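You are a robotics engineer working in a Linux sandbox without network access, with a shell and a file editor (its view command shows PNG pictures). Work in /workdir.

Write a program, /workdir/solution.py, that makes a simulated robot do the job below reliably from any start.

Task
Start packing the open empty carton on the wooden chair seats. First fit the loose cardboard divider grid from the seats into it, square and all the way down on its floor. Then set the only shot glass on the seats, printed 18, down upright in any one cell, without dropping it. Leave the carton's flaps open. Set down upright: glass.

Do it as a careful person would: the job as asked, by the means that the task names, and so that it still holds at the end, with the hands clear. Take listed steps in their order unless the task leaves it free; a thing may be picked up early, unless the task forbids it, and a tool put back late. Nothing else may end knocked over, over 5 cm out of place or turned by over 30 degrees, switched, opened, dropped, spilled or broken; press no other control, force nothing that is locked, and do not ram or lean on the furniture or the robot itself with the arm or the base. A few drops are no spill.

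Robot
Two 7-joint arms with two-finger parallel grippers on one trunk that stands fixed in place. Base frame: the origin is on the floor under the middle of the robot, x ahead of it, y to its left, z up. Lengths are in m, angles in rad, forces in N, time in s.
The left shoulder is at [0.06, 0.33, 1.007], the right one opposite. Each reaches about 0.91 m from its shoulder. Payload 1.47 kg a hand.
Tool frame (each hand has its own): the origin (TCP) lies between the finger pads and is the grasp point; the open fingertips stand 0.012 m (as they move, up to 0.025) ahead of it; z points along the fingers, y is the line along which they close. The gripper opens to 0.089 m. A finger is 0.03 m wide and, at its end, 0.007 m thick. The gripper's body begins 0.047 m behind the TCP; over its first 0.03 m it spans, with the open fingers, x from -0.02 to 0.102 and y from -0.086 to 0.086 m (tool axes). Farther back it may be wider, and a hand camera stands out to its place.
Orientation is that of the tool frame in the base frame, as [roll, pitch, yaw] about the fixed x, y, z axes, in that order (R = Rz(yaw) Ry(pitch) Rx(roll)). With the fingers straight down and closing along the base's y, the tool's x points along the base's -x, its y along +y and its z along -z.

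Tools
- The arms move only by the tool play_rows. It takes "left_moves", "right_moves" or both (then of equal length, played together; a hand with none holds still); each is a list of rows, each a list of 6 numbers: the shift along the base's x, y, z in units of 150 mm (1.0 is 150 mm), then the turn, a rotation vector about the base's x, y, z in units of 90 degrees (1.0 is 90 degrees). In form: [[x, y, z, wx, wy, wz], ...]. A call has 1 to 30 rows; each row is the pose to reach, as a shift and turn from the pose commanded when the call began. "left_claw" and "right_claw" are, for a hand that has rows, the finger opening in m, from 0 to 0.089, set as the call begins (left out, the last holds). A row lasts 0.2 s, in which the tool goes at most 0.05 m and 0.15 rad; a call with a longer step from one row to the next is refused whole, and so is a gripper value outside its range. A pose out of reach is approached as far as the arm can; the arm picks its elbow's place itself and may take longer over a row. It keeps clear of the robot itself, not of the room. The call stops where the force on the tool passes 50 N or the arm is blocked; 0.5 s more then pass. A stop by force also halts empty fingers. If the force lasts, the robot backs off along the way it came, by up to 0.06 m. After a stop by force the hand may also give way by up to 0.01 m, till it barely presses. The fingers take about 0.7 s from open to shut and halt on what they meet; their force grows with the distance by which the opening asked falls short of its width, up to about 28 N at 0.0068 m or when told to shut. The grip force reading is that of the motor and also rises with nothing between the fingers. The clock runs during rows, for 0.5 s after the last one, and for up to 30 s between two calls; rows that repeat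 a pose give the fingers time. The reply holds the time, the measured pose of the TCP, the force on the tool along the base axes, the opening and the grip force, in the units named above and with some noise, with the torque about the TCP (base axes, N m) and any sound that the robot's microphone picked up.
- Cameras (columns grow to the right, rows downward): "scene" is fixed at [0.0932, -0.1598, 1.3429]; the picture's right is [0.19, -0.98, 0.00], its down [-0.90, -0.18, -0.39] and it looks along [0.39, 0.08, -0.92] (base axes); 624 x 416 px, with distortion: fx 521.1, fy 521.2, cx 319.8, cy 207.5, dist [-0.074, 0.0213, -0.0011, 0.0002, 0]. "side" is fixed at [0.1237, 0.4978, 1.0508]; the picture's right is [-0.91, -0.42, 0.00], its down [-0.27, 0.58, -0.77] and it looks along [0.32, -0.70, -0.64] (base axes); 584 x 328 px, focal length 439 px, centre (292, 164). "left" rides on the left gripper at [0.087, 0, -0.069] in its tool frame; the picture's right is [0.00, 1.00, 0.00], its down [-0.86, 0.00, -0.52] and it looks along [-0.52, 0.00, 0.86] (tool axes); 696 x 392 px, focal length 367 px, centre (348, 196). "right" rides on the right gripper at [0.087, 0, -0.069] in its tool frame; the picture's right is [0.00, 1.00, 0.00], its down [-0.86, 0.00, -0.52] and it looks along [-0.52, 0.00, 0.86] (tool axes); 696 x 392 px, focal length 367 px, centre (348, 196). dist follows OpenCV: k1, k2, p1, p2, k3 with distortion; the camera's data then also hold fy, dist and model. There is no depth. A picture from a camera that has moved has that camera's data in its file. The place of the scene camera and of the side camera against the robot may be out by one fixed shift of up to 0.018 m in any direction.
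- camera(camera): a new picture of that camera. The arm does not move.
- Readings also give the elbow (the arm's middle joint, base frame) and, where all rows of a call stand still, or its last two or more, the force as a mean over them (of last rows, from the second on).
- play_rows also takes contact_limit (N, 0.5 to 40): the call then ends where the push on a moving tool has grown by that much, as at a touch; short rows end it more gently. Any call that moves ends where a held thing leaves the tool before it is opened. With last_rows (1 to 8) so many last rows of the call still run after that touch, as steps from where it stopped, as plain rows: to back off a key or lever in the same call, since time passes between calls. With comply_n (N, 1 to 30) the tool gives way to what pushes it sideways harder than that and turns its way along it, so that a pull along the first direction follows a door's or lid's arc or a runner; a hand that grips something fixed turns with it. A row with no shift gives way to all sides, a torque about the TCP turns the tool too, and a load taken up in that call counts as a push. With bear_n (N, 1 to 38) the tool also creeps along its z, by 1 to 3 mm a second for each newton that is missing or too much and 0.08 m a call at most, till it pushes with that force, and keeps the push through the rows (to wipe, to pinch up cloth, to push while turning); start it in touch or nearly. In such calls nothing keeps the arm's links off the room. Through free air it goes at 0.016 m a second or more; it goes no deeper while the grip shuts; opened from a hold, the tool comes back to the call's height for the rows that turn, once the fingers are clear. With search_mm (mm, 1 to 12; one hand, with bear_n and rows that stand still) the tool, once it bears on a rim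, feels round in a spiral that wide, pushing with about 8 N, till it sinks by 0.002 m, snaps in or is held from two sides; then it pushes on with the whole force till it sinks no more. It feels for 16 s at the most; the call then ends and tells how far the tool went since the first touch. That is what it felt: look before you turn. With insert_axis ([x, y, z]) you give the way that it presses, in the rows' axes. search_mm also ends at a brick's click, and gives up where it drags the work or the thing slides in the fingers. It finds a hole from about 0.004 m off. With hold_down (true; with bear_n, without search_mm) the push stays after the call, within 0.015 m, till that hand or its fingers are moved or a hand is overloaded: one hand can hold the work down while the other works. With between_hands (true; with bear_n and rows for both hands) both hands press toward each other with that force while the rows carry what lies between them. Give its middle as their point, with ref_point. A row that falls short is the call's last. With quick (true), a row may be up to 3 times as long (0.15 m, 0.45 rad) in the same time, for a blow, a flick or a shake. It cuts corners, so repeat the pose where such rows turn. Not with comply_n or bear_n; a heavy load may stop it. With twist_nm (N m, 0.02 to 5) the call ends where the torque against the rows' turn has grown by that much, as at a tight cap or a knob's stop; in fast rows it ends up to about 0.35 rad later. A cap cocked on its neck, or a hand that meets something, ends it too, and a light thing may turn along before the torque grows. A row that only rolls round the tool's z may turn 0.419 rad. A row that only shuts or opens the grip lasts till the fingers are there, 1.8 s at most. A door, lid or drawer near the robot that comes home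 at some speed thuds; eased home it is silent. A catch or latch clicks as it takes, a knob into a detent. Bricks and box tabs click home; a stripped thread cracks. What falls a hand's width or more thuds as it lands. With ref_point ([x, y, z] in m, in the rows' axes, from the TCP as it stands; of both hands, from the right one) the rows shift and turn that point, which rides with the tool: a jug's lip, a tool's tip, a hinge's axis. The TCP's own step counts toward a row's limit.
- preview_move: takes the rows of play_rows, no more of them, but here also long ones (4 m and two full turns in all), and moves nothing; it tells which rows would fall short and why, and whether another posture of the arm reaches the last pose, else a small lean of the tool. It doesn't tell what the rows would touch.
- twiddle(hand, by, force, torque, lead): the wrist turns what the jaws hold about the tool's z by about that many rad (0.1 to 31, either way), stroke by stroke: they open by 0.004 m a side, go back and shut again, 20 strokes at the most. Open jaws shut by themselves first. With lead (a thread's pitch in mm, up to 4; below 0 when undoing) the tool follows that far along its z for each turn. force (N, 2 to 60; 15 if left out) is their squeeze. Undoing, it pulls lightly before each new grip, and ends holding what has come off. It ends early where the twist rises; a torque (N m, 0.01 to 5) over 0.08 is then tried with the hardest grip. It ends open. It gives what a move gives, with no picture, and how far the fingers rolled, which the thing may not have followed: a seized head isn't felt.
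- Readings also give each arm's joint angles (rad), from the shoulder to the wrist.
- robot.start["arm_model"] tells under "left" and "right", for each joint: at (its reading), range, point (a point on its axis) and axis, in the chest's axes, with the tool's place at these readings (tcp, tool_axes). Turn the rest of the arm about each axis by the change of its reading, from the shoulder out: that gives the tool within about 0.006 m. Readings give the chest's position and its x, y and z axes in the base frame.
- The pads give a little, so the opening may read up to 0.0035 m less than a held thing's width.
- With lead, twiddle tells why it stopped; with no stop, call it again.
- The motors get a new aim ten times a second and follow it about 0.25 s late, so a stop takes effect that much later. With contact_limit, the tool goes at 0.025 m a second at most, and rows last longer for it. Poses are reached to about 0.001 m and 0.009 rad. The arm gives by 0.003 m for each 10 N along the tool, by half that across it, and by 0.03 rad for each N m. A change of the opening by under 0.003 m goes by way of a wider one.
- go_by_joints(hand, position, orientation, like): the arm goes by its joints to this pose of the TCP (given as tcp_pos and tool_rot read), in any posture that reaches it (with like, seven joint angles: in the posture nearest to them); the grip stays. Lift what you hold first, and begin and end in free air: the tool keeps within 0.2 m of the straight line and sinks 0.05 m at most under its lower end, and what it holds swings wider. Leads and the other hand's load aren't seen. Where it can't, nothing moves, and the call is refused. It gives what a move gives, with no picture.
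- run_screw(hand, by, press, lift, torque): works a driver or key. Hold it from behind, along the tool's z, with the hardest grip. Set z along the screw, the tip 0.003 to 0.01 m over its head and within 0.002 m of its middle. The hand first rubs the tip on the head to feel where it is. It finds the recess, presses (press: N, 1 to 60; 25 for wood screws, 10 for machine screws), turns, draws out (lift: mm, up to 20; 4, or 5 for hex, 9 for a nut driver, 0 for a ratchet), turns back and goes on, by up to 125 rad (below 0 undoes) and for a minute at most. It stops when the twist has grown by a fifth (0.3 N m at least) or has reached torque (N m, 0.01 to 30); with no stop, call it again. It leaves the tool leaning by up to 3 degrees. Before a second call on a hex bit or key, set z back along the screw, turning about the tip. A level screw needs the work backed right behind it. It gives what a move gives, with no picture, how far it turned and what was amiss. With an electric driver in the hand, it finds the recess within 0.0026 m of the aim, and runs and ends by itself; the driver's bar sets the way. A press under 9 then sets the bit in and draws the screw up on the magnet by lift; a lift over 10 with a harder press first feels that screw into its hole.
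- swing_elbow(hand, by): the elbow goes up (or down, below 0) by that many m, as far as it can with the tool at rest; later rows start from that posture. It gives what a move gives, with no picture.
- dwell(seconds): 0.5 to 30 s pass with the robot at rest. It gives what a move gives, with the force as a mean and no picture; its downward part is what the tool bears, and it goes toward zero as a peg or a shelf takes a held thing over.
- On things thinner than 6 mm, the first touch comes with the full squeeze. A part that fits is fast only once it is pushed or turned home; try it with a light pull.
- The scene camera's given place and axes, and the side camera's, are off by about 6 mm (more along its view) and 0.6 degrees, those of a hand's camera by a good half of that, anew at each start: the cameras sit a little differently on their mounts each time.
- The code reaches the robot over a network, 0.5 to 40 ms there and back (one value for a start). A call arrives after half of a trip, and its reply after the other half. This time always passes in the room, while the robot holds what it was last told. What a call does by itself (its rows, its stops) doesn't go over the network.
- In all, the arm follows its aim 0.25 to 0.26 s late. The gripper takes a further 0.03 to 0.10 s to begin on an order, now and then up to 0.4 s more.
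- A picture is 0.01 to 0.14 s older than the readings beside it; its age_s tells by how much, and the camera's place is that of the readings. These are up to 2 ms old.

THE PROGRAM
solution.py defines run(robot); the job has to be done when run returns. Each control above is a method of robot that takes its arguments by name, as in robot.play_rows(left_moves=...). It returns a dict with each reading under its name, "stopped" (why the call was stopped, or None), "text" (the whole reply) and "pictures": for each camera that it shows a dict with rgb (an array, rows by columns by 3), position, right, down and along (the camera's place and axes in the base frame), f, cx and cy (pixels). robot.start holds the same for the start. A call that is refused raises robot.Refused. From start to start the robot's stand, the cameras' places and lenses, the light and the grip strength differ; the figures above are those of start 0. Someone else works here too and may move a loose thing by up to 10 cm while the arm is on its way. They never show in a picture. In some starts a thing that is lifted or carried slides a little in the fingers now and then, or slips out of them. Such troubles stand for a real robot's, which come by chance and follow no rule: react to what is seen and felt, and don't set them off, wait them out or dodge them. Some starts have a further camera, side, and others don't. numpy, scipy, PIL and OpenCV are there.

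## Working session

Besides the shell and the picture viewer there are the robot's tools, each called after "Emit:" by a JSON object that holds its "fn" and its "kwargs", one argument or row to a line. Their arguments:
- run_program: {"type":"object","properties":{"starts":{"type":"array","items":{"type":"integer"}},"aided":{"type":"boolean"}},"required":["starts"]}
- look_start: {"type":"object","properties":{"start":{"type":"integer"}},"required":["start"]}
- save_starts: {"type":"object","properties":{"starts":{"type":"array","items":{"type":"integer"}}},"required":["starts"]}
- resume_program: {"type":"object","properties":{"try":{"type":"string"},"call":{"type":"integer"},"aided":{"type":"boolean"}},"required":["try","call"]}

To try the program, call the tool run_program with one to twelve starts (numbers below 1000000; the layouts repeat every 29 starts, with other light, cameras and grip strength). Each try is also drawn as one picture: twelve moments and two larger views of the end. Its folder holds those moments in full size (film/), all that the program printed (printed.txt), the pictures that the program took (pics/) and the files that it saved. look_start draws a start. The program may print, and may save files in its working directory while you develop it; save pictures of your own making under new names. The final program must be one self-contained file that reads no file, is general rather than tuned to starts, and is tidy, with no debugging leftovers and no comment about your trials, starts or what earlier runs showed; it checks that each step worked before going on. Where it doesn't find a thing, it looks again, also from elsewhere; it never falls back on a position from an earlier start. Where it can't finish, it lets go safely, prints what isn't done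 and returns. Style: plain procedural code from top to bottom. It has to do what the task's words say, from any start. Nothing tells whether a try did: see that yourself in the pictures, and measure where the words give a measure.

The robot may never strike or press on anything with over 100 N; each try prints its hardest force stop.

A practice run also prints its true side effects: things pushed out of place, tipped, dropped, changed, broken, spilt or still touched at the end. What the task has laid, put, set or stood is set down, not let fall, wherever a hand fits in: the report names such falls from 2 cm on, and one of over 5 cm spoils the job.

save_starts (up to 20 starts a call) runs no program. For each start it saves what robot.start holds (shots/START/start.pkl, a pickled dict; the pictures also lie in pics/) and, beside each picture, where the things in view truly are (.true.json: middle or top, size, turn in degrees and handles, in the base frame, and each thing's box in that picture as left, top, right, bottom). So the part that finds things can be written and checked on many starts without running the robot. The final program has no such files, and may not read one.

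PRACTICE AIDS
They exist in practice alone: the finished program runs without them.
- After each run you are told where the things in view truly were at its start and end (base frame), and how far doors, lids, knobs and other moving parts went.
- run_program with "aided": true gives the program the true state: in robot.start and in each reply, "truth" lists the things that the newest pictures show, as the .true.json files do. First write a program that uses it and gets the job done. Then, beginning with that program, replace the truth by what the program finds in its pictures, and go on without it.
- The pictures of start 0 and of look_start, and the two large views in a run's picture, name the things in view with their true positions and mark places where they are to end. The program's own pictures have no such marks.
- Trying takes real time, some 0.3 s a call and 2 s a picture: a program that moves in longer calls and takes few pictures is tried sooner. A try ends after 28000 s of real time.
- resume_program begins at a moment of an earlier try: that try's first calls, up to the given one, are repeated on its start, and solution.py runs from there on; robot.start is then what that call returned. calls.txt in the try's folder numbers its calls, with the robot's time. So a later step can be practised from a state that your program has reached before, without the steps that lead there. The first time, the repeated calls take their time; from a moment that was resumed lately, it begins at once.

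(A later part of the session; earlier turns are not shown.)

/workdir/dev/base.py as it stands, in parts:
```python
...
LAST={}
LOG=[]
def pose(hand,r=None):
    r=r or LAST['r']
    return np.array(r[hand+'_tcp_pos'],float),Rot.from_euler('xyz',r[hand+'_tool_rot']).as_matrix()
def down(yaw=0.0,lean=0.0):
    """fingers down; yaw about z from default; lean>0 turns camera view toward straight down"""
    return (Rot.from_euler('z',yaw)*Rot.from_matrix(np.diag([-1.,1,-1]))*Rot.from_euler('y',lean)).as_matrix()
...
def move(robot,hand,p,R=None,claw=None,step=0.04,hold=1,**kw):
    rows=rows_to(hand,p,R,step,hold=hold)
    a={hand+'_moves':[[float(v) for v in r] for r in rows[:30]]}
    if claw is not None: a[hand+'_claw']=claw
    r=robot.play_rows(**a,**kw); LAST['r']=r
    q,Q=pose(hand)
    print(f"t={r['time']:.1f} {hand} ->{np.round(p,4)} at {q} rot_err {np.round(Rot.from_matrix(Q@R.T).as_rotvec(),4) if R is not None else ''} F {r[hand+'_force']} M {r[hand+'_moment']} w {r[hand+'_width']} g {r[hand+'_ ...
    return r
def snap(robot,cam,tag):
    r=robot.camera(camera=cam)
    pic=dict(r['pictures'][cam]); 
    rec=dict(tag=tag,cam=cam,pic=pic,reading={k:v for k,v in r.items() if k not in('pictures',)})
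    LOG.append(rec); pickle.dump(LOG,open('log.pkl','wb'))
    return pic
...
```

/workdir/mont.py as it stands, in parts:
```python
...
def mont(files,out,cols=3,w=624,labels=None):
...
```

View /workdir/runs/006_start0/film.png

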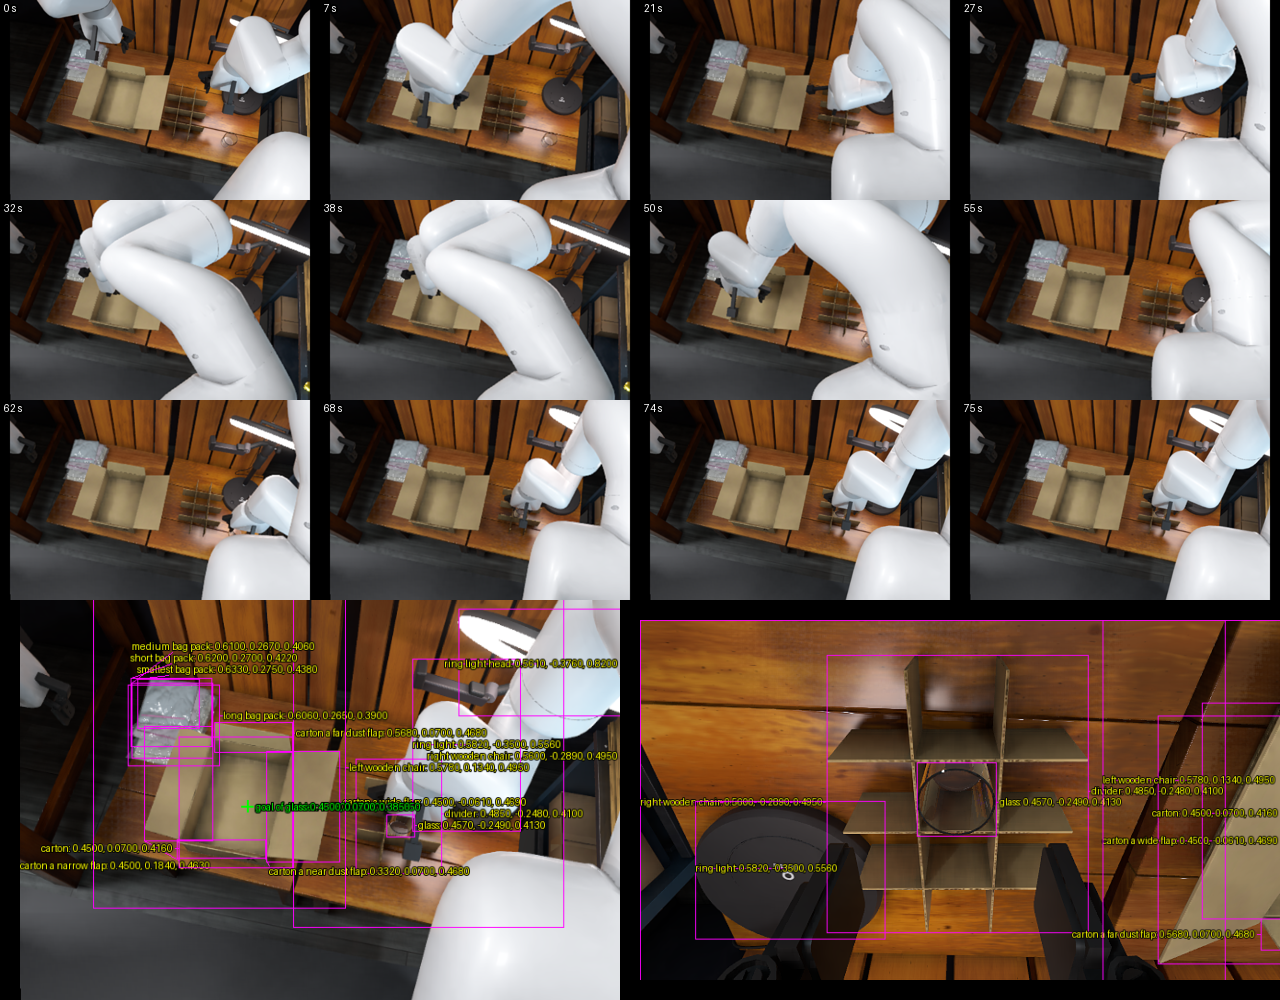

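```bash
cd /workdir; cat > dev/util.py <<'E'
import numpy as np, cv2, pickle, json, glob
def proj(pic,P):
    P=np.atleast_2d(P)-pic['position']; z=P@pic['along']; x=P@pic['right']/z; y=P@pic['down']/z
    if 'dist' in pic:
        k1,k2,p1,p2,k3=pic['dist']; r=x*x+y*y; g=1+k1*r+k2*r*r+k3*r**3
        x,y=x*g+2*p1*x*y+p2*(r+2*x*x),y*g+p1*(r+2*y*y)+2*p2*x*y
    return np.c_[pic['cx']+pic['f']*x,pic['cy']+pic.get('fy',pic['f'])*y]
def start(s): return pickle.load(open(f'/workdir/shots/{s}/start.pkl','rb'))
def things(s):
    th={}
    for f in glob.glob(f'/workdir/shots/{s}/pics/*.true.json'):
        for t in json.load(open(f))['things']: th[t['name']]=t
    return th
def big(pic,k=2): return cv2.resize(np.ascontiguousarray(pic['rgb'][:,:,::-1]),None,fx=k,fy=k,interpolation=cv2.INTER_CUBIC)
def line(im,pic,P,k=2,c=(0,255,0)):
    uv=proj(pic,P)*k-0.5
    cv2.polylines(im,[np.round(uv*16).astype(np.int32)],False,c,1,cv2.LINE_AA,4)
E
cat > dev/lamp.py <<'E'
import sys; sys.path+=['/workdir','/workdir/dev']
from util import *; from mont import mont
ims=[]
a=np.linspace(0,2*np.pi,60)
for s,cam in [(6,'scene'),(7,'scene'),(4,'scene'),(5,'scene'),(0,'side'),(7,'side')]:
    pic=start(s)['pictures'][cam]; off=np.array(things(s)['divider']['centre'])-[0.45,-0.19,0.41]
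    im=big(pic)
    c=np.array([0.552,-0.385,0.813]);u=np.array([0.26,0.97,0]);v=np.array([-0.686,0.182,0.70])
    for r in(0.127,0.095): line(im,pic,off+c+r*(np.outer(np.cos(a),u)+np.outer(np.sin(a),v)))
    b=np.array([0.568,-0.397,0.402]); line(im,pic,off+b+0.075*np.c_[np.cos(a),np.sin(a),0*a])
    line(im,pic,off+np.array([[0.629,-0.414,0.40],[0.629,-0.414,0.72]]),c=(255,0,0))
    line(im,pic,off+np.array([[0.629,-0.414,0.65],[0.60,-0.30,0.65],[0.60,-0.22,0.65]]),c=(0,0,255))
    ims.append(im)
mont(ims,'/workdir/v/a.png',2,900)
E
python3 dev/lamp.py
```

```text
(no output)
```

View /workdir/v/a.png

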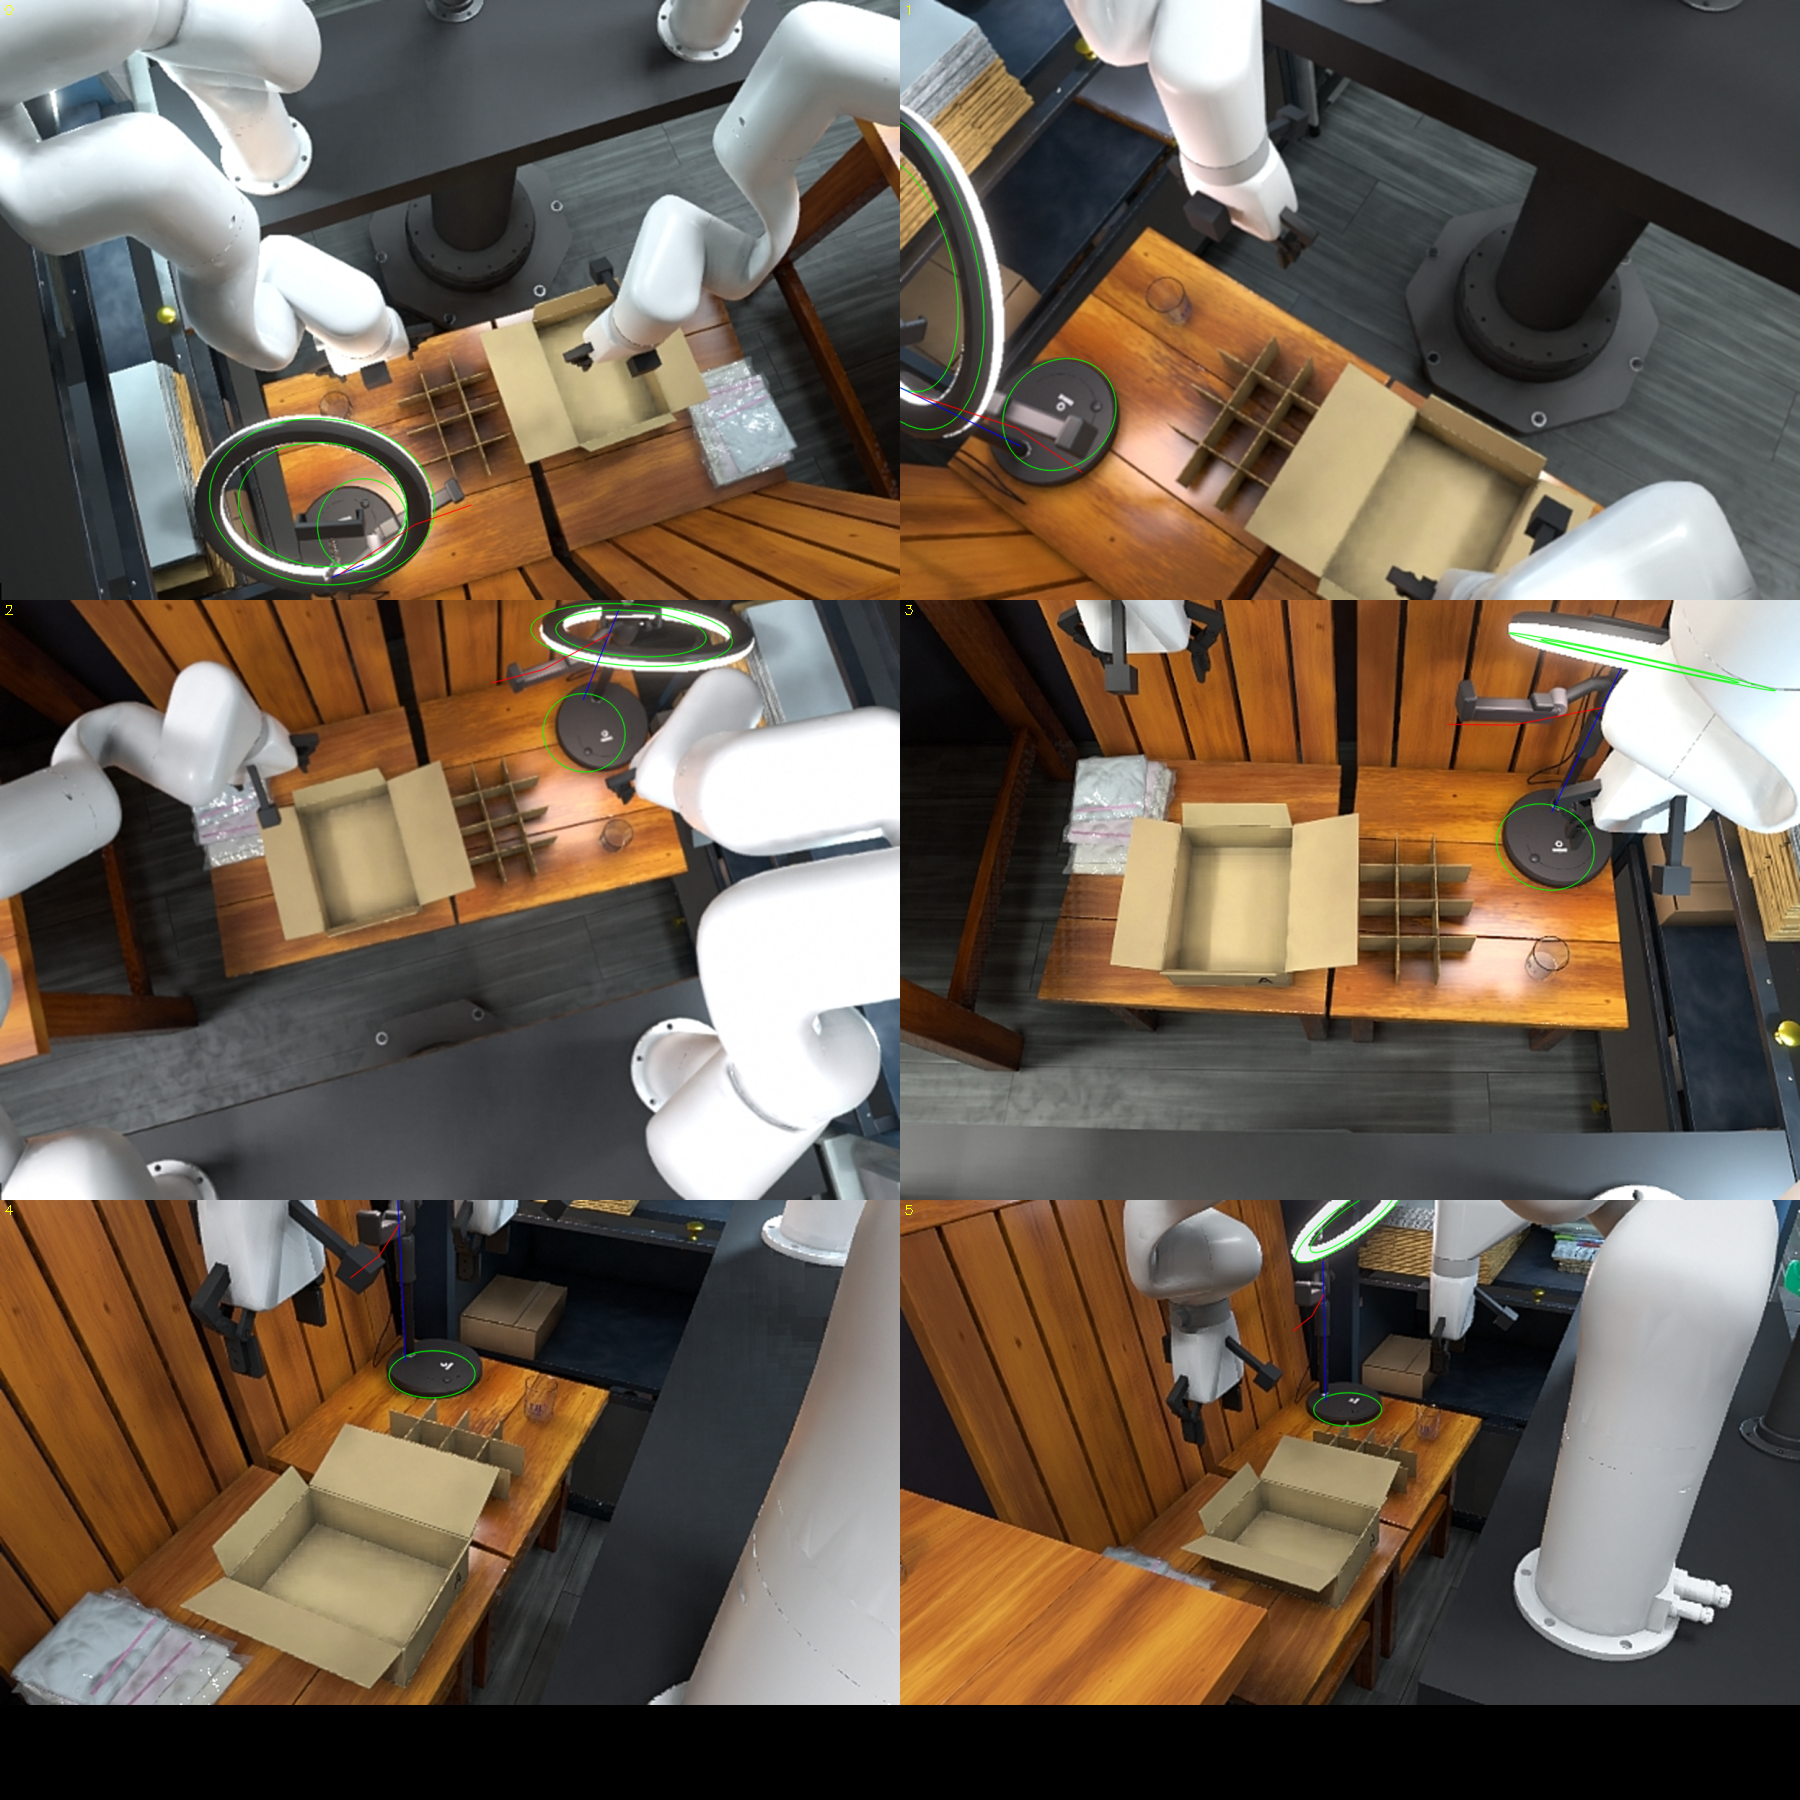

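```bash
cd /workdir; cat >> dev/util.py <<'E'
from scipy.spatial.transform import Rotation as Rot
def fk(model,q):
    """joint points and axes in the base frame"""
    R=np.eye(3);t=np.zeros(3);pts=[];axs=[]
    for p,a,d in zip(model['point'],model['axis'],np.array(q)-model['at']):
        p=R@np.array(p)+t;a=R@np.array(a)
        pts.append(p);axs.append(a)
        T=Rot.from_rotvec(a/np.linalg.norm(a)*d).as_matrix(); R=T@R;t=T@(t-p)+p
    o=np.array([0,0,1.007])
    return np.array(pts)+o,np.array(axs),R@np.array(model['tcp'])+t+o
E
python3 - <<'E'
import sys; sys.path+=['/workdir','/workdir/dev']
from util import *
np.set_printoptions(precision=3,suppress=True,linewidth=200)
M=start(0)['arm_model']['right']
for r in pickle.load(open('runs/006_start0/log.pkl','rb')):
    q=r['state']['right_joint angles']; p,a,t=fk(M,q)
    print(r['tag'].ljust(8),t,'wrist',p[5],'ax6',a[5][:2],'elb',p[3],np.array(q))
for s in range(12):
    st=start(s); p,a,t=fk(st['arm_model']['right'],st['right_joint angles']); print(s,t,p[5],p[3],np.array(st['right_joint angles']),st['right_tool_rot'],st['left_tool_rot'])
E
```

```text
survey1  [ 0.332 -0.25   0.699] wrist [ 0.281 -0.306  0.945] ax6 [-0.745  0.667] elb [ 0.179 -0.339  1.28 ] [-0.208  0.239  0.304  2.834 -0.756  0.105 -2.3  ]
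survey2  [ 0.341 -0.     0.698] wrist [ 0.323 -0.073  0.946] ax6 [-0.966  0.258] elb [ 0.231 -0.247  1.236] [ 0.33   0.529  0.463  2.327 -0.611  0.405 -1.833]
carton1  [0.379 0.069 0.631] wrist [ 0.388 -0.002  0.879] ax6 [-0.91   0.389] elb [ 0.296 -0.212  1.145] [ 0.37   0.93   0.485  1.876 -0.531  0.585 -1.974]
carton2  [0.449 0.13  0.631] wrist [0.398 0.037 0.866] ax6 [-0.746  0.659] elb [ 0.262 -0.15   1.131] [ 0.698  0.967  0.159  1.696 -0.066  0.377 -0.728]
div1     [ 0.379 -0.171  0.6  ] wrist [ 0.356 -0.243  0.847] ax6 [-0.953  0.302] elb [ 0.283 -0.258  1.19 ] [ 0.319  0.731 -0.03   2.423 -0.967 -0.023 -1.876]
div2     [ 0.45  -0.17   0.559] wrist [ 0.385 -0.209  0.806] ax6 [-0.507  0.862] elb [ 0.307 -0.24   1.147] [ 0.349  0.904  0.007  2.217 -0.178  0.023 -1.044]
div3     [ 0.451 -0.192  0.488] wrist [ 0.384 -0.229  0.734] ax6 [-0.487  0.873] elb [ 0.334 -0.24   1.082] [ 0.321  1.14  -0.016  2.077 -0.195 -0.077 -1.056]
gripped  [ 0.472 -0.219  0.463] wrist [ 0.402 -0.253  0.709] ax6 [-0.453  0.891] elb [ 0.345 -0.26   1.055] [ 0.244  1.23  -0.021  1.972 -0.234 -0.073 -1.101]
lifted   [ 0.467 -0.232  0.566] wrist [ 0.399 -0.266  0.812] ax6 [-0.444  0.896] elb [ 0.315 -0.285  1.153] [ 0.173  0.881  0.012  2.236 -0.279  0.026 -1.11 ]
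over1    [0.451 0.07  0.568] wrist [0.401 0.012 0.815] ax6 [-0.749  0.663] elb [ 0.264 -0.135  1.103] [ 0.757  1.066  0.037  1.689 -0.077  0.386 -0.724]
over2    [0.452 0.069 0.523] wrist [0.402 0.013 0.77 ] ax6 [-0.754  0.656] elb [ 0.27  -0.127  1.064] [ 0.764  1.201  0.028  1.583 -0.086  0.363 -0.716]
tilted   [0.456 0.076 0.511] wrist [0.418 0.037 0.763] ax6 [-0.761  0.649] elb [ 0.269 -0.121  1.039] [ 0.78   1.285  0.024  1.414 -0.086  0.529 -0.709]
level    [0.455 0.074 0.503] wrist [0.406 0.017 0.75 ] ax6 [-0.75   0.661] elb [ 0.274 -0.126  1.042] [ 0.756  1.274  0.038  1.504 -0.087  0.368 -0.724]
down     [0.453 0.072 0.436] wrist [0.403 0.014 0.682] ax6 [-0.753  0.659] elb [ 0.273 -0.124  0.978] [ 0.764  1.492  0.031  1.302 -0.091  0.346 -0.71 ]
check1   [0.452 0.122 0.596] wrist [0.406 0.063 0.844] ax6 [-0.794  0.608] elb [ 0.254 -0.124  1.099] [ 0.806  1.079  0.056  1.531 -0.098  0.539 -0.653]
check2   [0.391 0.07  0.599] wrist [ 0.372 -0.005  0.845] ax6 [-0.967  0.254] elb [ 0.28  -0.177  1.137] [ 0.552  0.948  0.286  1.888 -0.63   0.393 -1.831]
glass0   [ 0.35  -0.252  0.619] wrist [ 0.324 -0.322  0.867] ax6 [-0.934  0.359] elb [ 0.27  -0.273  1.21 ] [ 0.33   0.648 -0.267  2.597 -1.096 -0.176 -1.943]
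glass1   [ 0.339 -0.367  0.539] wrist [ 0.292 -0.426  0.786] ax6 [-0.786  0.619] elb [ 0.337 -0.267  1.095] [ 0.318  1.114 -0.525  2.47  -0.927 -0.593 -2.234]
glass2   [ 0.371 -0.369  0.486] wrist [ 0.325 -0.43   0.733] ax6 [-0.81   0.587] elb [ 0.351 -0.287  1.052] [ 0.222  1.257 -0.438  2.243 -0.934 -0.524 -2.194]
ggrip    [ 0.37 -0.37  0.46] wrist [ 0.327 -0.431  0.708] ax6 [-0.812  0.584] elb [ 0.354 -0.29   1.028] [ 0.208  1.337 -0.417  2.168 -0.913 -0.517 -2.192]
glift    [ 0.369 -0.371  0.482] wrist [ 0.324 -0.432  0.728] ax6 [-0.811  0.585] elb [ 0.352 -0.285  1.046] [ 0.229  1.278 -0.445  2.234 -0.927 -0.539 -2.201]
gover1   [ 0.457 -0.247  0.582] wrist [ 0.419 -0.313  0.828] ax6 [-0.866  0.501] elb [ 0.313 -0.359  1.16 ] [-0.152  0.855  0.192  2.218 -1.077  0.164 -2.101]
gover2   [ 0.456 -0.251  0.528] wrist [ 0.424 -0.32   0.775] ax6 [-0.906  0.424] elb [ 0.337 -0.341  1.114] [-0.054  1.025  0.077  2.091 -1.148  0.072 -2.002]
gin      [ 0.458 -0.25   0.481] wrist [ 0.43  -0.321  0.728] ax6 [-0.934  0.357] elb [ 0.351 -0.323  1.07 ] [ 0.024  1.18   0.     1.957 -1.182 -0.002 -1.939]
gdown    [ 0.457 -0.249  0.46 ] wrist [ 0.431 -0.32   0.707] ax6 [-0.934  0.358] elb [ 0.354 -0.321  1.05 ] [ 0.031  1.248 -0.003  1.897 -1.175 -0.002 -1.934]
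grel     [ 0.457 -0.249  0.46 ] wrist [ 0.431 -0.32   0.707] ax6 [-0.934  0.359] elb [ 0.354 -0.321  1.05 ] [ 0.03   1.248 -0.003  1.897 -1.175 -0.003 -1.936]
end      [ 0.426 -0.25   0.561] wrist [ 0.401 -0.321  0.808] ax6 [-0.94   0.342] elb [ 0.321 -0.329  1.15 ] [-0.003  0.892  0.026  2.243 -1.208  0.023 -1.916]
end      [ 0.426 -0.25   0.561] wrist [ 0.401 -0.321  0.808] ax6 [-0.94   0.342] elb [ 0.321 -0.329  1.15 ] [-0.003  0.892  0.026  2.243 -1.208  0.023 -1.916]
0 [ 0.442 -0.286  0.673] [ 0.381 -0.331  0.92 ] [ 0.241 -0.372  1.239] [-0.311  0.504  0.304  2.478 -0.696  0.229 -2.501] [3.141, 0.002, 3.14] [-3.141, 0.0, -3.142]
1 [ 0.458 -0.357  0.641] [ 0.403 -0.305  0.887] [ 0.268 -0.262  1.209] [ 0.391  0.656 -0.314  2.36   0.909  0.241  2.386] [-3.142, 0.0, -3.141] [3.142, 0.0, 3.14]
2 [ 0.427 -0.3    0.71 ] [ 0.366 -0.345  0.957] [ 0.198 -0.404  1.26 ] [-0.691  0.403  0.642  2.557 -0.763  0.347 -2.499] [3.141, 0.0, 3.142] [-3.142, 0.0, 3.142]
3 [ 0.377 -0.269  0.706] [ 0.321 -0.32   0.953] [ 0.187 -0.372  1.273] [-0.525  0.305  0.55   2.709 -0.756  0.232 -2.395] [3.141, 0.0, -3.141] [3.142, 0.0, -3.142]
4 [ 0.424 -0.418  0.728] [ 0.364 -0.372  0.975] [ 0.192 -0.295  1.271] [ 0.483  0.323 -0.627  2.564  0.553  0.363  2.498] [-3.142, 0.0, -3.141] [3.141, 0.0, 3.142]
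5 [ 0.457 -0.379  0.71 ] [ 0.398 -0.333  0.957] [ 0.218 -0.259  1.249] [ 0.604  0.468 -0.625  2.445  0.733  0.405  2.484] [3.141, 0.0, -3.142] [-3.141, 0.0, -3.142]
6 [ 0.372 -0.274  0.681] [ 0.329 -0.337  0.927] [ 0.214 -0.386  1.256] [-0.483  0.417  0.438  2.662 -1.054  0.197 -2.175] [3.141, 0.0, 3.14] [-3.141, 0.0, 3.141]
7 [ 0.357 -0.294  0.632] [ 0.304 -0.348  0.879] [ 0.261 -0.311  1.226] [ 0.143  0.571 -0.192  2.676 -0.819 -0.141 -2.347] [3.142, 0.0, -3.141] [3.141, 0.0, 3.142]
8 [ 0.392 -0.246  0.73 ] [ 0.335 -0.296  0.977] [ 0.173 -0.374  1.279] [-0.693  0.278  0.815  2.669 -0.637  0.342 -2.429] [-3.141, 0.0, -3.141] [3.141, 0.0, 3.142]
9 [ 0.37  -0.278  0.667] [ 0.335 -0.346  0.914] [ 0.227 -0.398  1.244] [-0.508  0.485  0.428  2.625 -1.232  0.206 -2.04 ] [3.141, 0.0, 3.14] [3.142, 0.0, 3.141]
10 [ 0.442 -0.346  0.736] [ 0.375 -0.382  0.983] [ 0.17  -0.433  1.264] [-1.021  0.401  0.873  2.522 -0.738  0.461 -2.648] [3.141, 0.001, -3.142] [3.142, 0.0, -3.141]
11 [ 0.391 -0.248  0.667] [ 0.351 -0.313  0.914] [ 0.239 -0.371  1.241] [-0.332  0.496  0.374  2.571 -1.038  0.202 -2.112] [3.142, 0.0, -3.141] [-3.141, 0.0, -3.142]
```

```bash
cd /workdir; cat > dev/arm.py <<'E'
import sys; sys.path+=['/workdir','/workdir/dev']
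from util import *; from mont import mont
def spheres(M,q,sgn):
    p,a,t=fk(M,q)
    W=p[5]; side=-a[5]*sgn; up=p[3]-W; up=a[4]*np.sign(a[4]@up); F=p[6]; z=(F-t)/np.linalg.norm(F-t)
    S=[(W+0.05*side,0.055),(W+0.055*side+0.05*up,0.05),(W+0.035*side+0.1*up,0.045),(W+0.15*up,0.05),(W+0.2*up,0.052),(W+0.26*up,0.055),(W,0.05),
       (F,0.045),(F+0.05*z,0.047),(F+0.09*z,0.05),(F-0.05*z,0.05)]
    return S
ims=[]
for s in [6,4,7,30,36,34]:
    st=start(s);pic=st['pictures']['scene']; im=big(pic)
    for h in['left','right']:
        M=st['arm_model'][h]
        for c,r in spheres(M,st[h+'_joint angles'],1 if h=='right' else -1):
            d=(c-pic['position'])@pic['along']
            if d>0.15:
                uv=proj(pic,c)[0]*2; cv2.circle(im,tuple(int(v) for v in uv),int(2*pic['f']*r/d),(0,200,0),1,cv2.LINE_AA)
    ims.append(im)
mont(ims[:4],'/workdir/v/a.png',2,800)
E
python3 dev/arm.py
```

```text
(no output)
```

View /workdir/v/a.png

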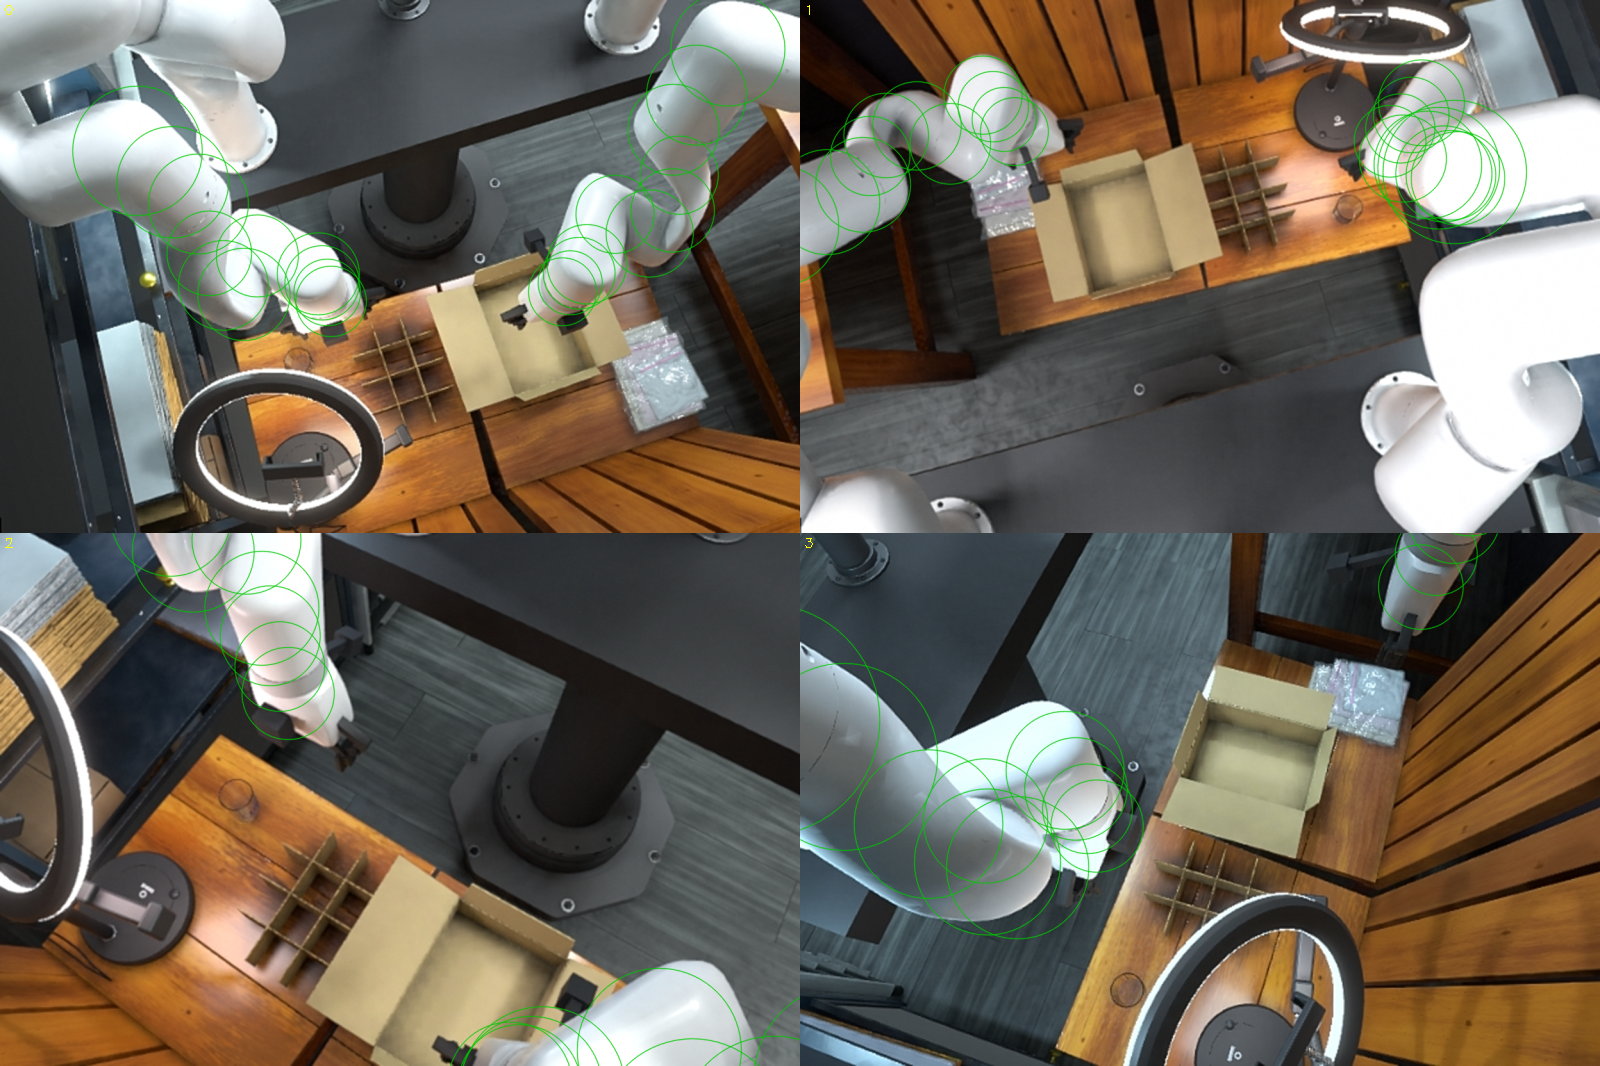

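```bash
cd /workdir; cat >> dev/util.py <<'E'
def fk2(model,q):
    R=np.eye(3);t=np.zeros(3);pts=[];axs=[]
    for p,a,d in zip(model['point'],model['axis'],np.array(q)-model['at']):
        p=R@np.array(p)+t;a=R@np.array(a);a/=np.linalg.norm(a)
        pts.append(p);axs.append(a)
        T=Rot.from_rotvec(a*d).as_matrix(); R=T@R;t=T@(t-p)+p
    o=np.array([0,0,1.007])
    return np.array(pts)+o,np.array(axs),R@np.array(model['tcp'])+t+o,R@np.array(model['tool_axes']).T
def follow(M,q,p1,R1,n=20):
    q=np.array(q,float);_,_,p0,R0=fk2(M,q); w=Rot.from_matrix(R1@R0.T).as_rotvec()
    for s in np.linspace(0,1,n+1)[1:]:
        for it in range(2):
            P,A,t,R=fk2(M,q)
            e=np.r_[p0+(p1-p0)*s-t,Rot.from_matrix(Rot.from_rotvec(w*s).as_matrix()@R0@R.T).as_rotvec()]
            J=np.r_[np.cross(A,t-P).T,A.T]
            q+=J.T@np.linalg.solve(J@J.T+1e-6*np.eye(6),e)
    return q
E
python3 - <<'E'
import sys; sys.path+=['/workdir','/workdir/dev']
from util import *
np.set_printoptions(precision=2,suppress=True,linewidth=200)
M=start(0)['arm_model']['right']
L=pickle.load(open('runs/006_start0/log.pkl','rb'))
for a,b in zip(L,L[1:]):
    qa=a['state']['right_joint angles'];qb=b['state']['right_joint angles']
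    _,_,p,R=fk2(M,qb)
    print(b['tag'].ljust(8),follow(M,qa,p,R)-qb,np.array(qb)-qa)
E
```

```text
survey2  [-0.  0.  0. -0. -0.  0.  0.] [ 0.54  0.29  0.16 -0.51  0.15  0.3   0.47]
carton1  [ 0.   -0.   -0.    0.    0.01 -0.   -0.  ] [ 0.04  0.4   0.02 -0.45  0.08  0.18 -0.14]
carton2  [-0.    0.    0.   -0.   -0.01  0.    0.01] [ 0.33  0.04 -0.33 -0.18  0.47 -0.21  1.25]
div1     [ 0.01 -0.   -0.01  0.01  0.04 -0.01 -0.04] [-0.38 -0.24 -0.19  0.73 -0.9  -0.4  -1.15]
div2     [-0.01  0.    0.   -0.   -0.05  0.    0.04] [ 0.03  0.17  0.04 -0.21  0.79  0.05  0.83]
div3     [ 0.   -0.    0.    0.    0.01 -0.   -0.01] [-0.03  0.24 -0.02 -0.14 -0.02 -0.1  -0.01]
gripped  [ 0.   -0.    0.    0.    0.01 -0.   -0.01] [-0.08  0.09 -0.01 -0.1  -0.04  0.   -0.04]
lifted   [ 0.   -0.   -0.    0.    0.02 -0.   -0.02] [-0.07 -0.35  0.03  0.26 -0.05  0.1  -0.01]
over1    [-0.01  0.    0.01 -0.   -0.03  0.    0.02] [ 0.58  0.19  0.02 -0.55  0.2   0.36  0.39]
over2    [ 0.   -0.   -0.    0.    0.01 -0.   -0.  ] [ 0.01  0.14 -0.01 -0.11 -0.01 -0.02  0.01]
tilted   [ 0. -0. -0.  0.  0. -0. -0.] [ 0.02  0.08 -0.   -0.17  0.    0.17  0.01]
level    [ 0. -0. -0.  0.  0. -0. -0.] [-0.02 -0.01  0.01  0.09 -0.   -0.16 -0.02]
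down     [ 0.   -0.   -0.    0.    0.01 -0.   -0.01] [ 0.01  0.22 -0.01 -0.2  -0.   -0.02  0.01]
check1   [ 0.01 -0.   -0.01  0.    0.02 -0.   -0.01] [ 0.04 -0.41  0.03  0.23 -0.01  0.19  0.06]
check2   [-0.  0.  0. -0. -0.  0.  0.] [-0.25 -0.13  0.23  0.36 -0.53 -0.15 -1.18]
glass0   [-0.   -0.    0.01  0.01  0.06 -0.   -0.05] [-0.22 -0.3  -0.55  0.71 -0.47 -0.57 -0.11]
glass1   [ 0.03  0.02 -0.03 -0.01 -0.03 -0.02  0.04] [-0.01  0.47 -0.26 -0.13  0.17 -0.42 -0.29]
glass2   [-0. -0.  0.  0.  0.  0. -0.] [-0.1   0.14  0.09 -0.23 -0.01  0.07  0.04]
ggrip    [-0. -0.  0.  0.  0.  0. -0.] [-0.01  0.08  0.02 -0.07  0.02  0.01  0.  ]
glift    [-0. -0.  0.  0.  0.  0. -0.] [ 0.02 -0.06 -0.03  0.07 -0.01 -0.02 -0.01]
gover1   [ 0.06 -0.01 -0.05  0.01  0.09 -0.04 -0.06] [-0.38 -0.42  0.64 -0.02 -0.15  0.7   0.1 ]
gover2   [ 0. -0. -0.  0.  0. -0. -0.] [ 0.1   0.17 -0.12 -0.13 -0.07 -0.09  0.1 ]
gin      [ 0. -0. -0.  0.  0. -0. -0.] [ 0.08  0.16 -0.08 -0.13 -0.03 -0.07  0.06]
gdown    [ 0. -0. -0.  0.  0. -0. -0.] [ 0.01  0.07 -0.   -0.06  0.01  0.    0.01]
grel     [-0.  0.  0. -0. -0.  0.  0.] [-0.  0.  0.  0.  0. -0. -0.]
end      [ 0.   -0.   -0.    0.    0.01 -0.   -0.01] [-0.03 -0.36  0.03  0.35 -0.03  0.03  0.02]
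end      [-0.  0.  0.  0. -0. -0. -0.] [0. 0. 0. 0. 0. 0. 0.]
```

```bash
cd /workdir; cat > dev/e5.py <<'E'
import builtins
OUT=open('trace.txt','w')
def print(*a,**k):
    builtins.print(*a,file=OUT,flush=True)
def say(*a):
    builtins.print(*a); print('##',*a)
def tip(w): return np.interp(w,[0,0.02,0.04,0.05,0.06,0.07,0.089],[0.0245,0.025,0.024,0.0227,0.021,0.0185,0.012])
KN={};HELD={}
def upd(r):
    for x in r.get('truth') or []:
        if x['name'] in('divider','glass','carton','ring light'):
            v=(x['centre'],x['yaw'],x['tilt']);n=x['name']
            if KN.get(n)!=v: print('   TRUTH',n,v)
            if n in HELD:
                p,Q=pose('right'); rel=Q.T@(np.array(v[0])-p)
                if np.linalg.norm(rel-HELD[n])>0.002: say('SLID',n,LAST['r']['time'],np.round((rel-HELD[n])*1e3),v,'tcp',p); HELD[n]=rel
            elif n in KN and np.linalg.norm(np.array(v[0])-KN[n][0])>0.008: say('MOVED',n,LAST['r']['time'],KN[n][0],v,'tcp',pose('right')[0])
            KN[n]=v
def hold(n):
    p,Q=pose('right'); HELD[n]=Q.T@(P(n)-p)
def mv(robot,p,R,**kw):
    r=move(robot,'right',p,R,**kw); upd(r)
    if r['stopped'] and 'as much as was asked' not in r['stopped']: say('STOP',r['time'],r['stopped'][:150])
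    for l in r['text'].split('\n'):
        if 'sound' in l or 'heard' in l: say(r['time'],l)
    return r
def see(robot,tag,cam='right'):
    snap(robot,cam,tag); LOG[-1]['state']={k:v for k,v in LAST['r'].items() if k!='pictures'}; pickle.dump(LOG,open('log.pkl','wb')); upd(LOG[-1]['reading'])
def P(n): return np.array(KN[n][0])
def Y(n): return np.radians((KN[n][1]+90)%180-90)
def run(robot):
    LAST['r']=robot.start; upd(robot.start)
    move(robot,'left',[0.38,0.30,0.88],down())
    p,_=pose('right')
    mv(robot,[0.33,p[1],0.68],down())
    B=down(-np.pi/2)
    r=robot.go_by_joints(hand='right',position=[0.34,-0.22,0.70],orientation=[np.pi,0,np.pi],like=[0.2,0.25,0,2.8,-0.3,0.1,-2.7]); LAST['r']=r; print(r['text'])
    see(robot,'survey1')
    mv(robot,[0.34,0.05,0.68],down()); see(robot,'survey2')
    C=P('carton');D=P('divider')
    mv(robot,[C[0]-0.03,C[1]+0.03,0.62],down(-np.pi/4,0.2)); see(robot,'carton1')
    mv(robot,[C[0],C[1]+0.0,0.62],down(-np.pi/2,0.25)); see(robot,'carton2')
    mv(robot,[C[0]+0.02,C[1]+0.02,0.60],down(-np.pi*0.75,0.1)); see(robot,'carton3')
    mv(robot,[D[0]-0.02,D[1]+0.03,0.57],down(-np.pi/2,0.1),claw=0.025); see(robot,'div2')
    for k in range(5):
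        D=P('divider');R=down(-np.pi/2+Y('divider'))
        mv(robot,[D[0],D[1],0.485],R); see(robot,'div3')
        if np.linalg.norm(D-P('divider'))>0.002: continue
        zg=0.438-0.022+0.025
        r=mv(robot,[D[0],D[1],zg],R,step=0.005,contact_limit=3); see(robot,'div4')
        if np.linalg.norm(D-P('divider'))>0.002 or r['stopped']:
            mv(robot,pose('right')[0]*[1,1,0]+[0,0,0.485],R); continue
        break
    mv(robot,[D[0],D[1],zg],R,claw=0.0,hold=3); see(robot,'gripped'); hold('divider')
    say('divider grip',LAST['r']['right_width'],LAST['r']['right_grip_force'])
    mv(robot,[D[0],D[1]-0.008,zg+0.01],R,step=0.01)
    mv(robot,[D[0],D[1]-0.008,zg+0.05],R,step=0.025)
    mv(robot,[min(D[0],0.45),max(D[1]-0.008,C[1]-0.27),zg+0.07],R,step=0.025)
    mv(robot,[min(D[0],0.45),max(D[1]-0.008,C[1]-0.27),zg+0.125],R,step=0.025); see(robot,'lifted')
    C=P('carton');R=down(-np.pi/2+Y('carton'))
    mv(robot,[C[0],C[1],zg+0.125],R,step=0.025); see(robot,'over1')
    C=P('carton');R=down(-np.pi/2+Y('carton'))
    mv(robot,[C[0],C[1],zg+0.085],R,step=0.025); see(robot,'over2')
    if abs(P('divider')[2]-0.495)>0.03:
        say('divider lost',KN['divider']); see(robot,'lost','scene'); return
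    C=P('carton');R=down(-np.pi/2+Y('carton'))
    ref=np.array([C[0],C[1],0.452]); arm=pose('right')[0]-P('divider')+[0,0,0.028]
    T=Rot.from_rotvec([-0.07,0.05,0]).as_matrix()
    def at(T,d): return ref+np.array(d)+T@arm, T@R
    mv(robot,*at(T,[-0.002,-0.003,0.015]),step=0.01)
    s=[mv(robot,*at(T,[-0.002,-0.003,0.0]),step=0.003,contact_limit=3)]
    s+=[mv(robot,*at(T,[0.003,0.003,0.0]),step=0.002,contact_limit=5)]; see(robot,'tilted')
    I=np.eye(3)
    s+=[mv(robot,*at(I,[0.004,0.004,-0.008]),step=0.002,contact_limit=5)]; see(robot,'level')
    s+=[mv(robot,*at(I,[0.003,0.003,-0.075]),step=0.004,contact_limit=4)]; see(robot,'down')
    say('insert',[bool(x['stopped']) for x in s],KN['divider'],KN['carton'])
    HELD.clear()
    p,Q=pose('right')
    mv(robot,p,Q,claw=0.02,hold=3)
    mv(robot,p+[0,0,0.05],Q,step=0.015)
    mv(robot,p+[0,0.0,0.16],down(-np.pi/2,0.2),claw=0.089); see(robot,'check1')
    G=P('glass')
    mv(robot,[0.36,-0.22,0.60],B); see(robot,'glass0')
    G=P('glass')
    mv(robot,[G[0]-0.01,G[1]+0.03,0.53],B,claw=0.07); see(robot,'glass1')
    for k in range(5):
        G=P('glass')
        mv(robot,[G[0],G[1],0.48],B); see(robot,'glass2')
        if np.linalg.norm(G-P('glass'))>0.002: continue
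        zg=0.444-0.006+tip(0.05)
        r=mv(robot,[G[0],G[1],zg],B,step=0.005,contact_limit=3); see(robot,'glass3')
        if np.linalg.norm(G-P('glass'))>0.002 or r['stopped']:
            mv(robot,pose('right')[0]*[1,1,0]+[0,0,0.485],B); continue
        break
    mv(robot,[G[0],G[1],zg],B,claw=0.0,hold=4); see(robot,'ggrip'); hold('glass')
    say('glass grip',LAST['r']['right_width'],LAST['r']['right_grip_force'])
    mv(robot,[G[0],G[1],zg+0.015],B,step=0.01); see(robot,'glift')
    C=P('carton')
    mv(robot,[C[0]-0.05,C[1]-0.24,zg+0.015],B,step=0.025)
    mv(robot,[C[0]-0.05,C[1]-0.24,zg+0.12],B,step=0.025); see(robot,'ghigh')
    D=P('divider'); T=np.array([D[0]-0.027,D[1]])
    mv(robot,[T[0],T[1],zg+0.12],B,step=0.025); see(robot,'gover1')
    D=P('divider'); T=np.array([D[0]-0.027,D[1]])
    mv(robot,[T[0],T[1],zg+0.07],B,step=0.02); see(robot,'gover2')
    if LAST['r']['right_width']<0.04:
        say('glass lost',KN['glass']); see(robot,'lost','scene'); return
    D=P('divider'); T=np.array([D[0]-0.027,D[1]])
    mv(robot,[T[0],T[1],zg+0.02],B,step=0.005,contact_limit=3); see(robot,'gin')
    mv(robot,[T[0],T[1],zg-0.005],B,step=0.002,contact_limit=2); see(robot,'gdown')
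    HELD.clear()
    p,Q=pose('right')
    mv(robot,p,Q,claw=0.062,hold=3); see(robot,'grel')
    mv(robot,p+[0,0,0.10],Q); see(robot,'end')
    say('end',KN['glass'],KN['divider'],KN['ring light'])
E
cat dev/base.py dev/e5.py > solution.py; python3 -c "import ast;ast.parse(open('solution.py').read())"
```

```text
(no output)
```

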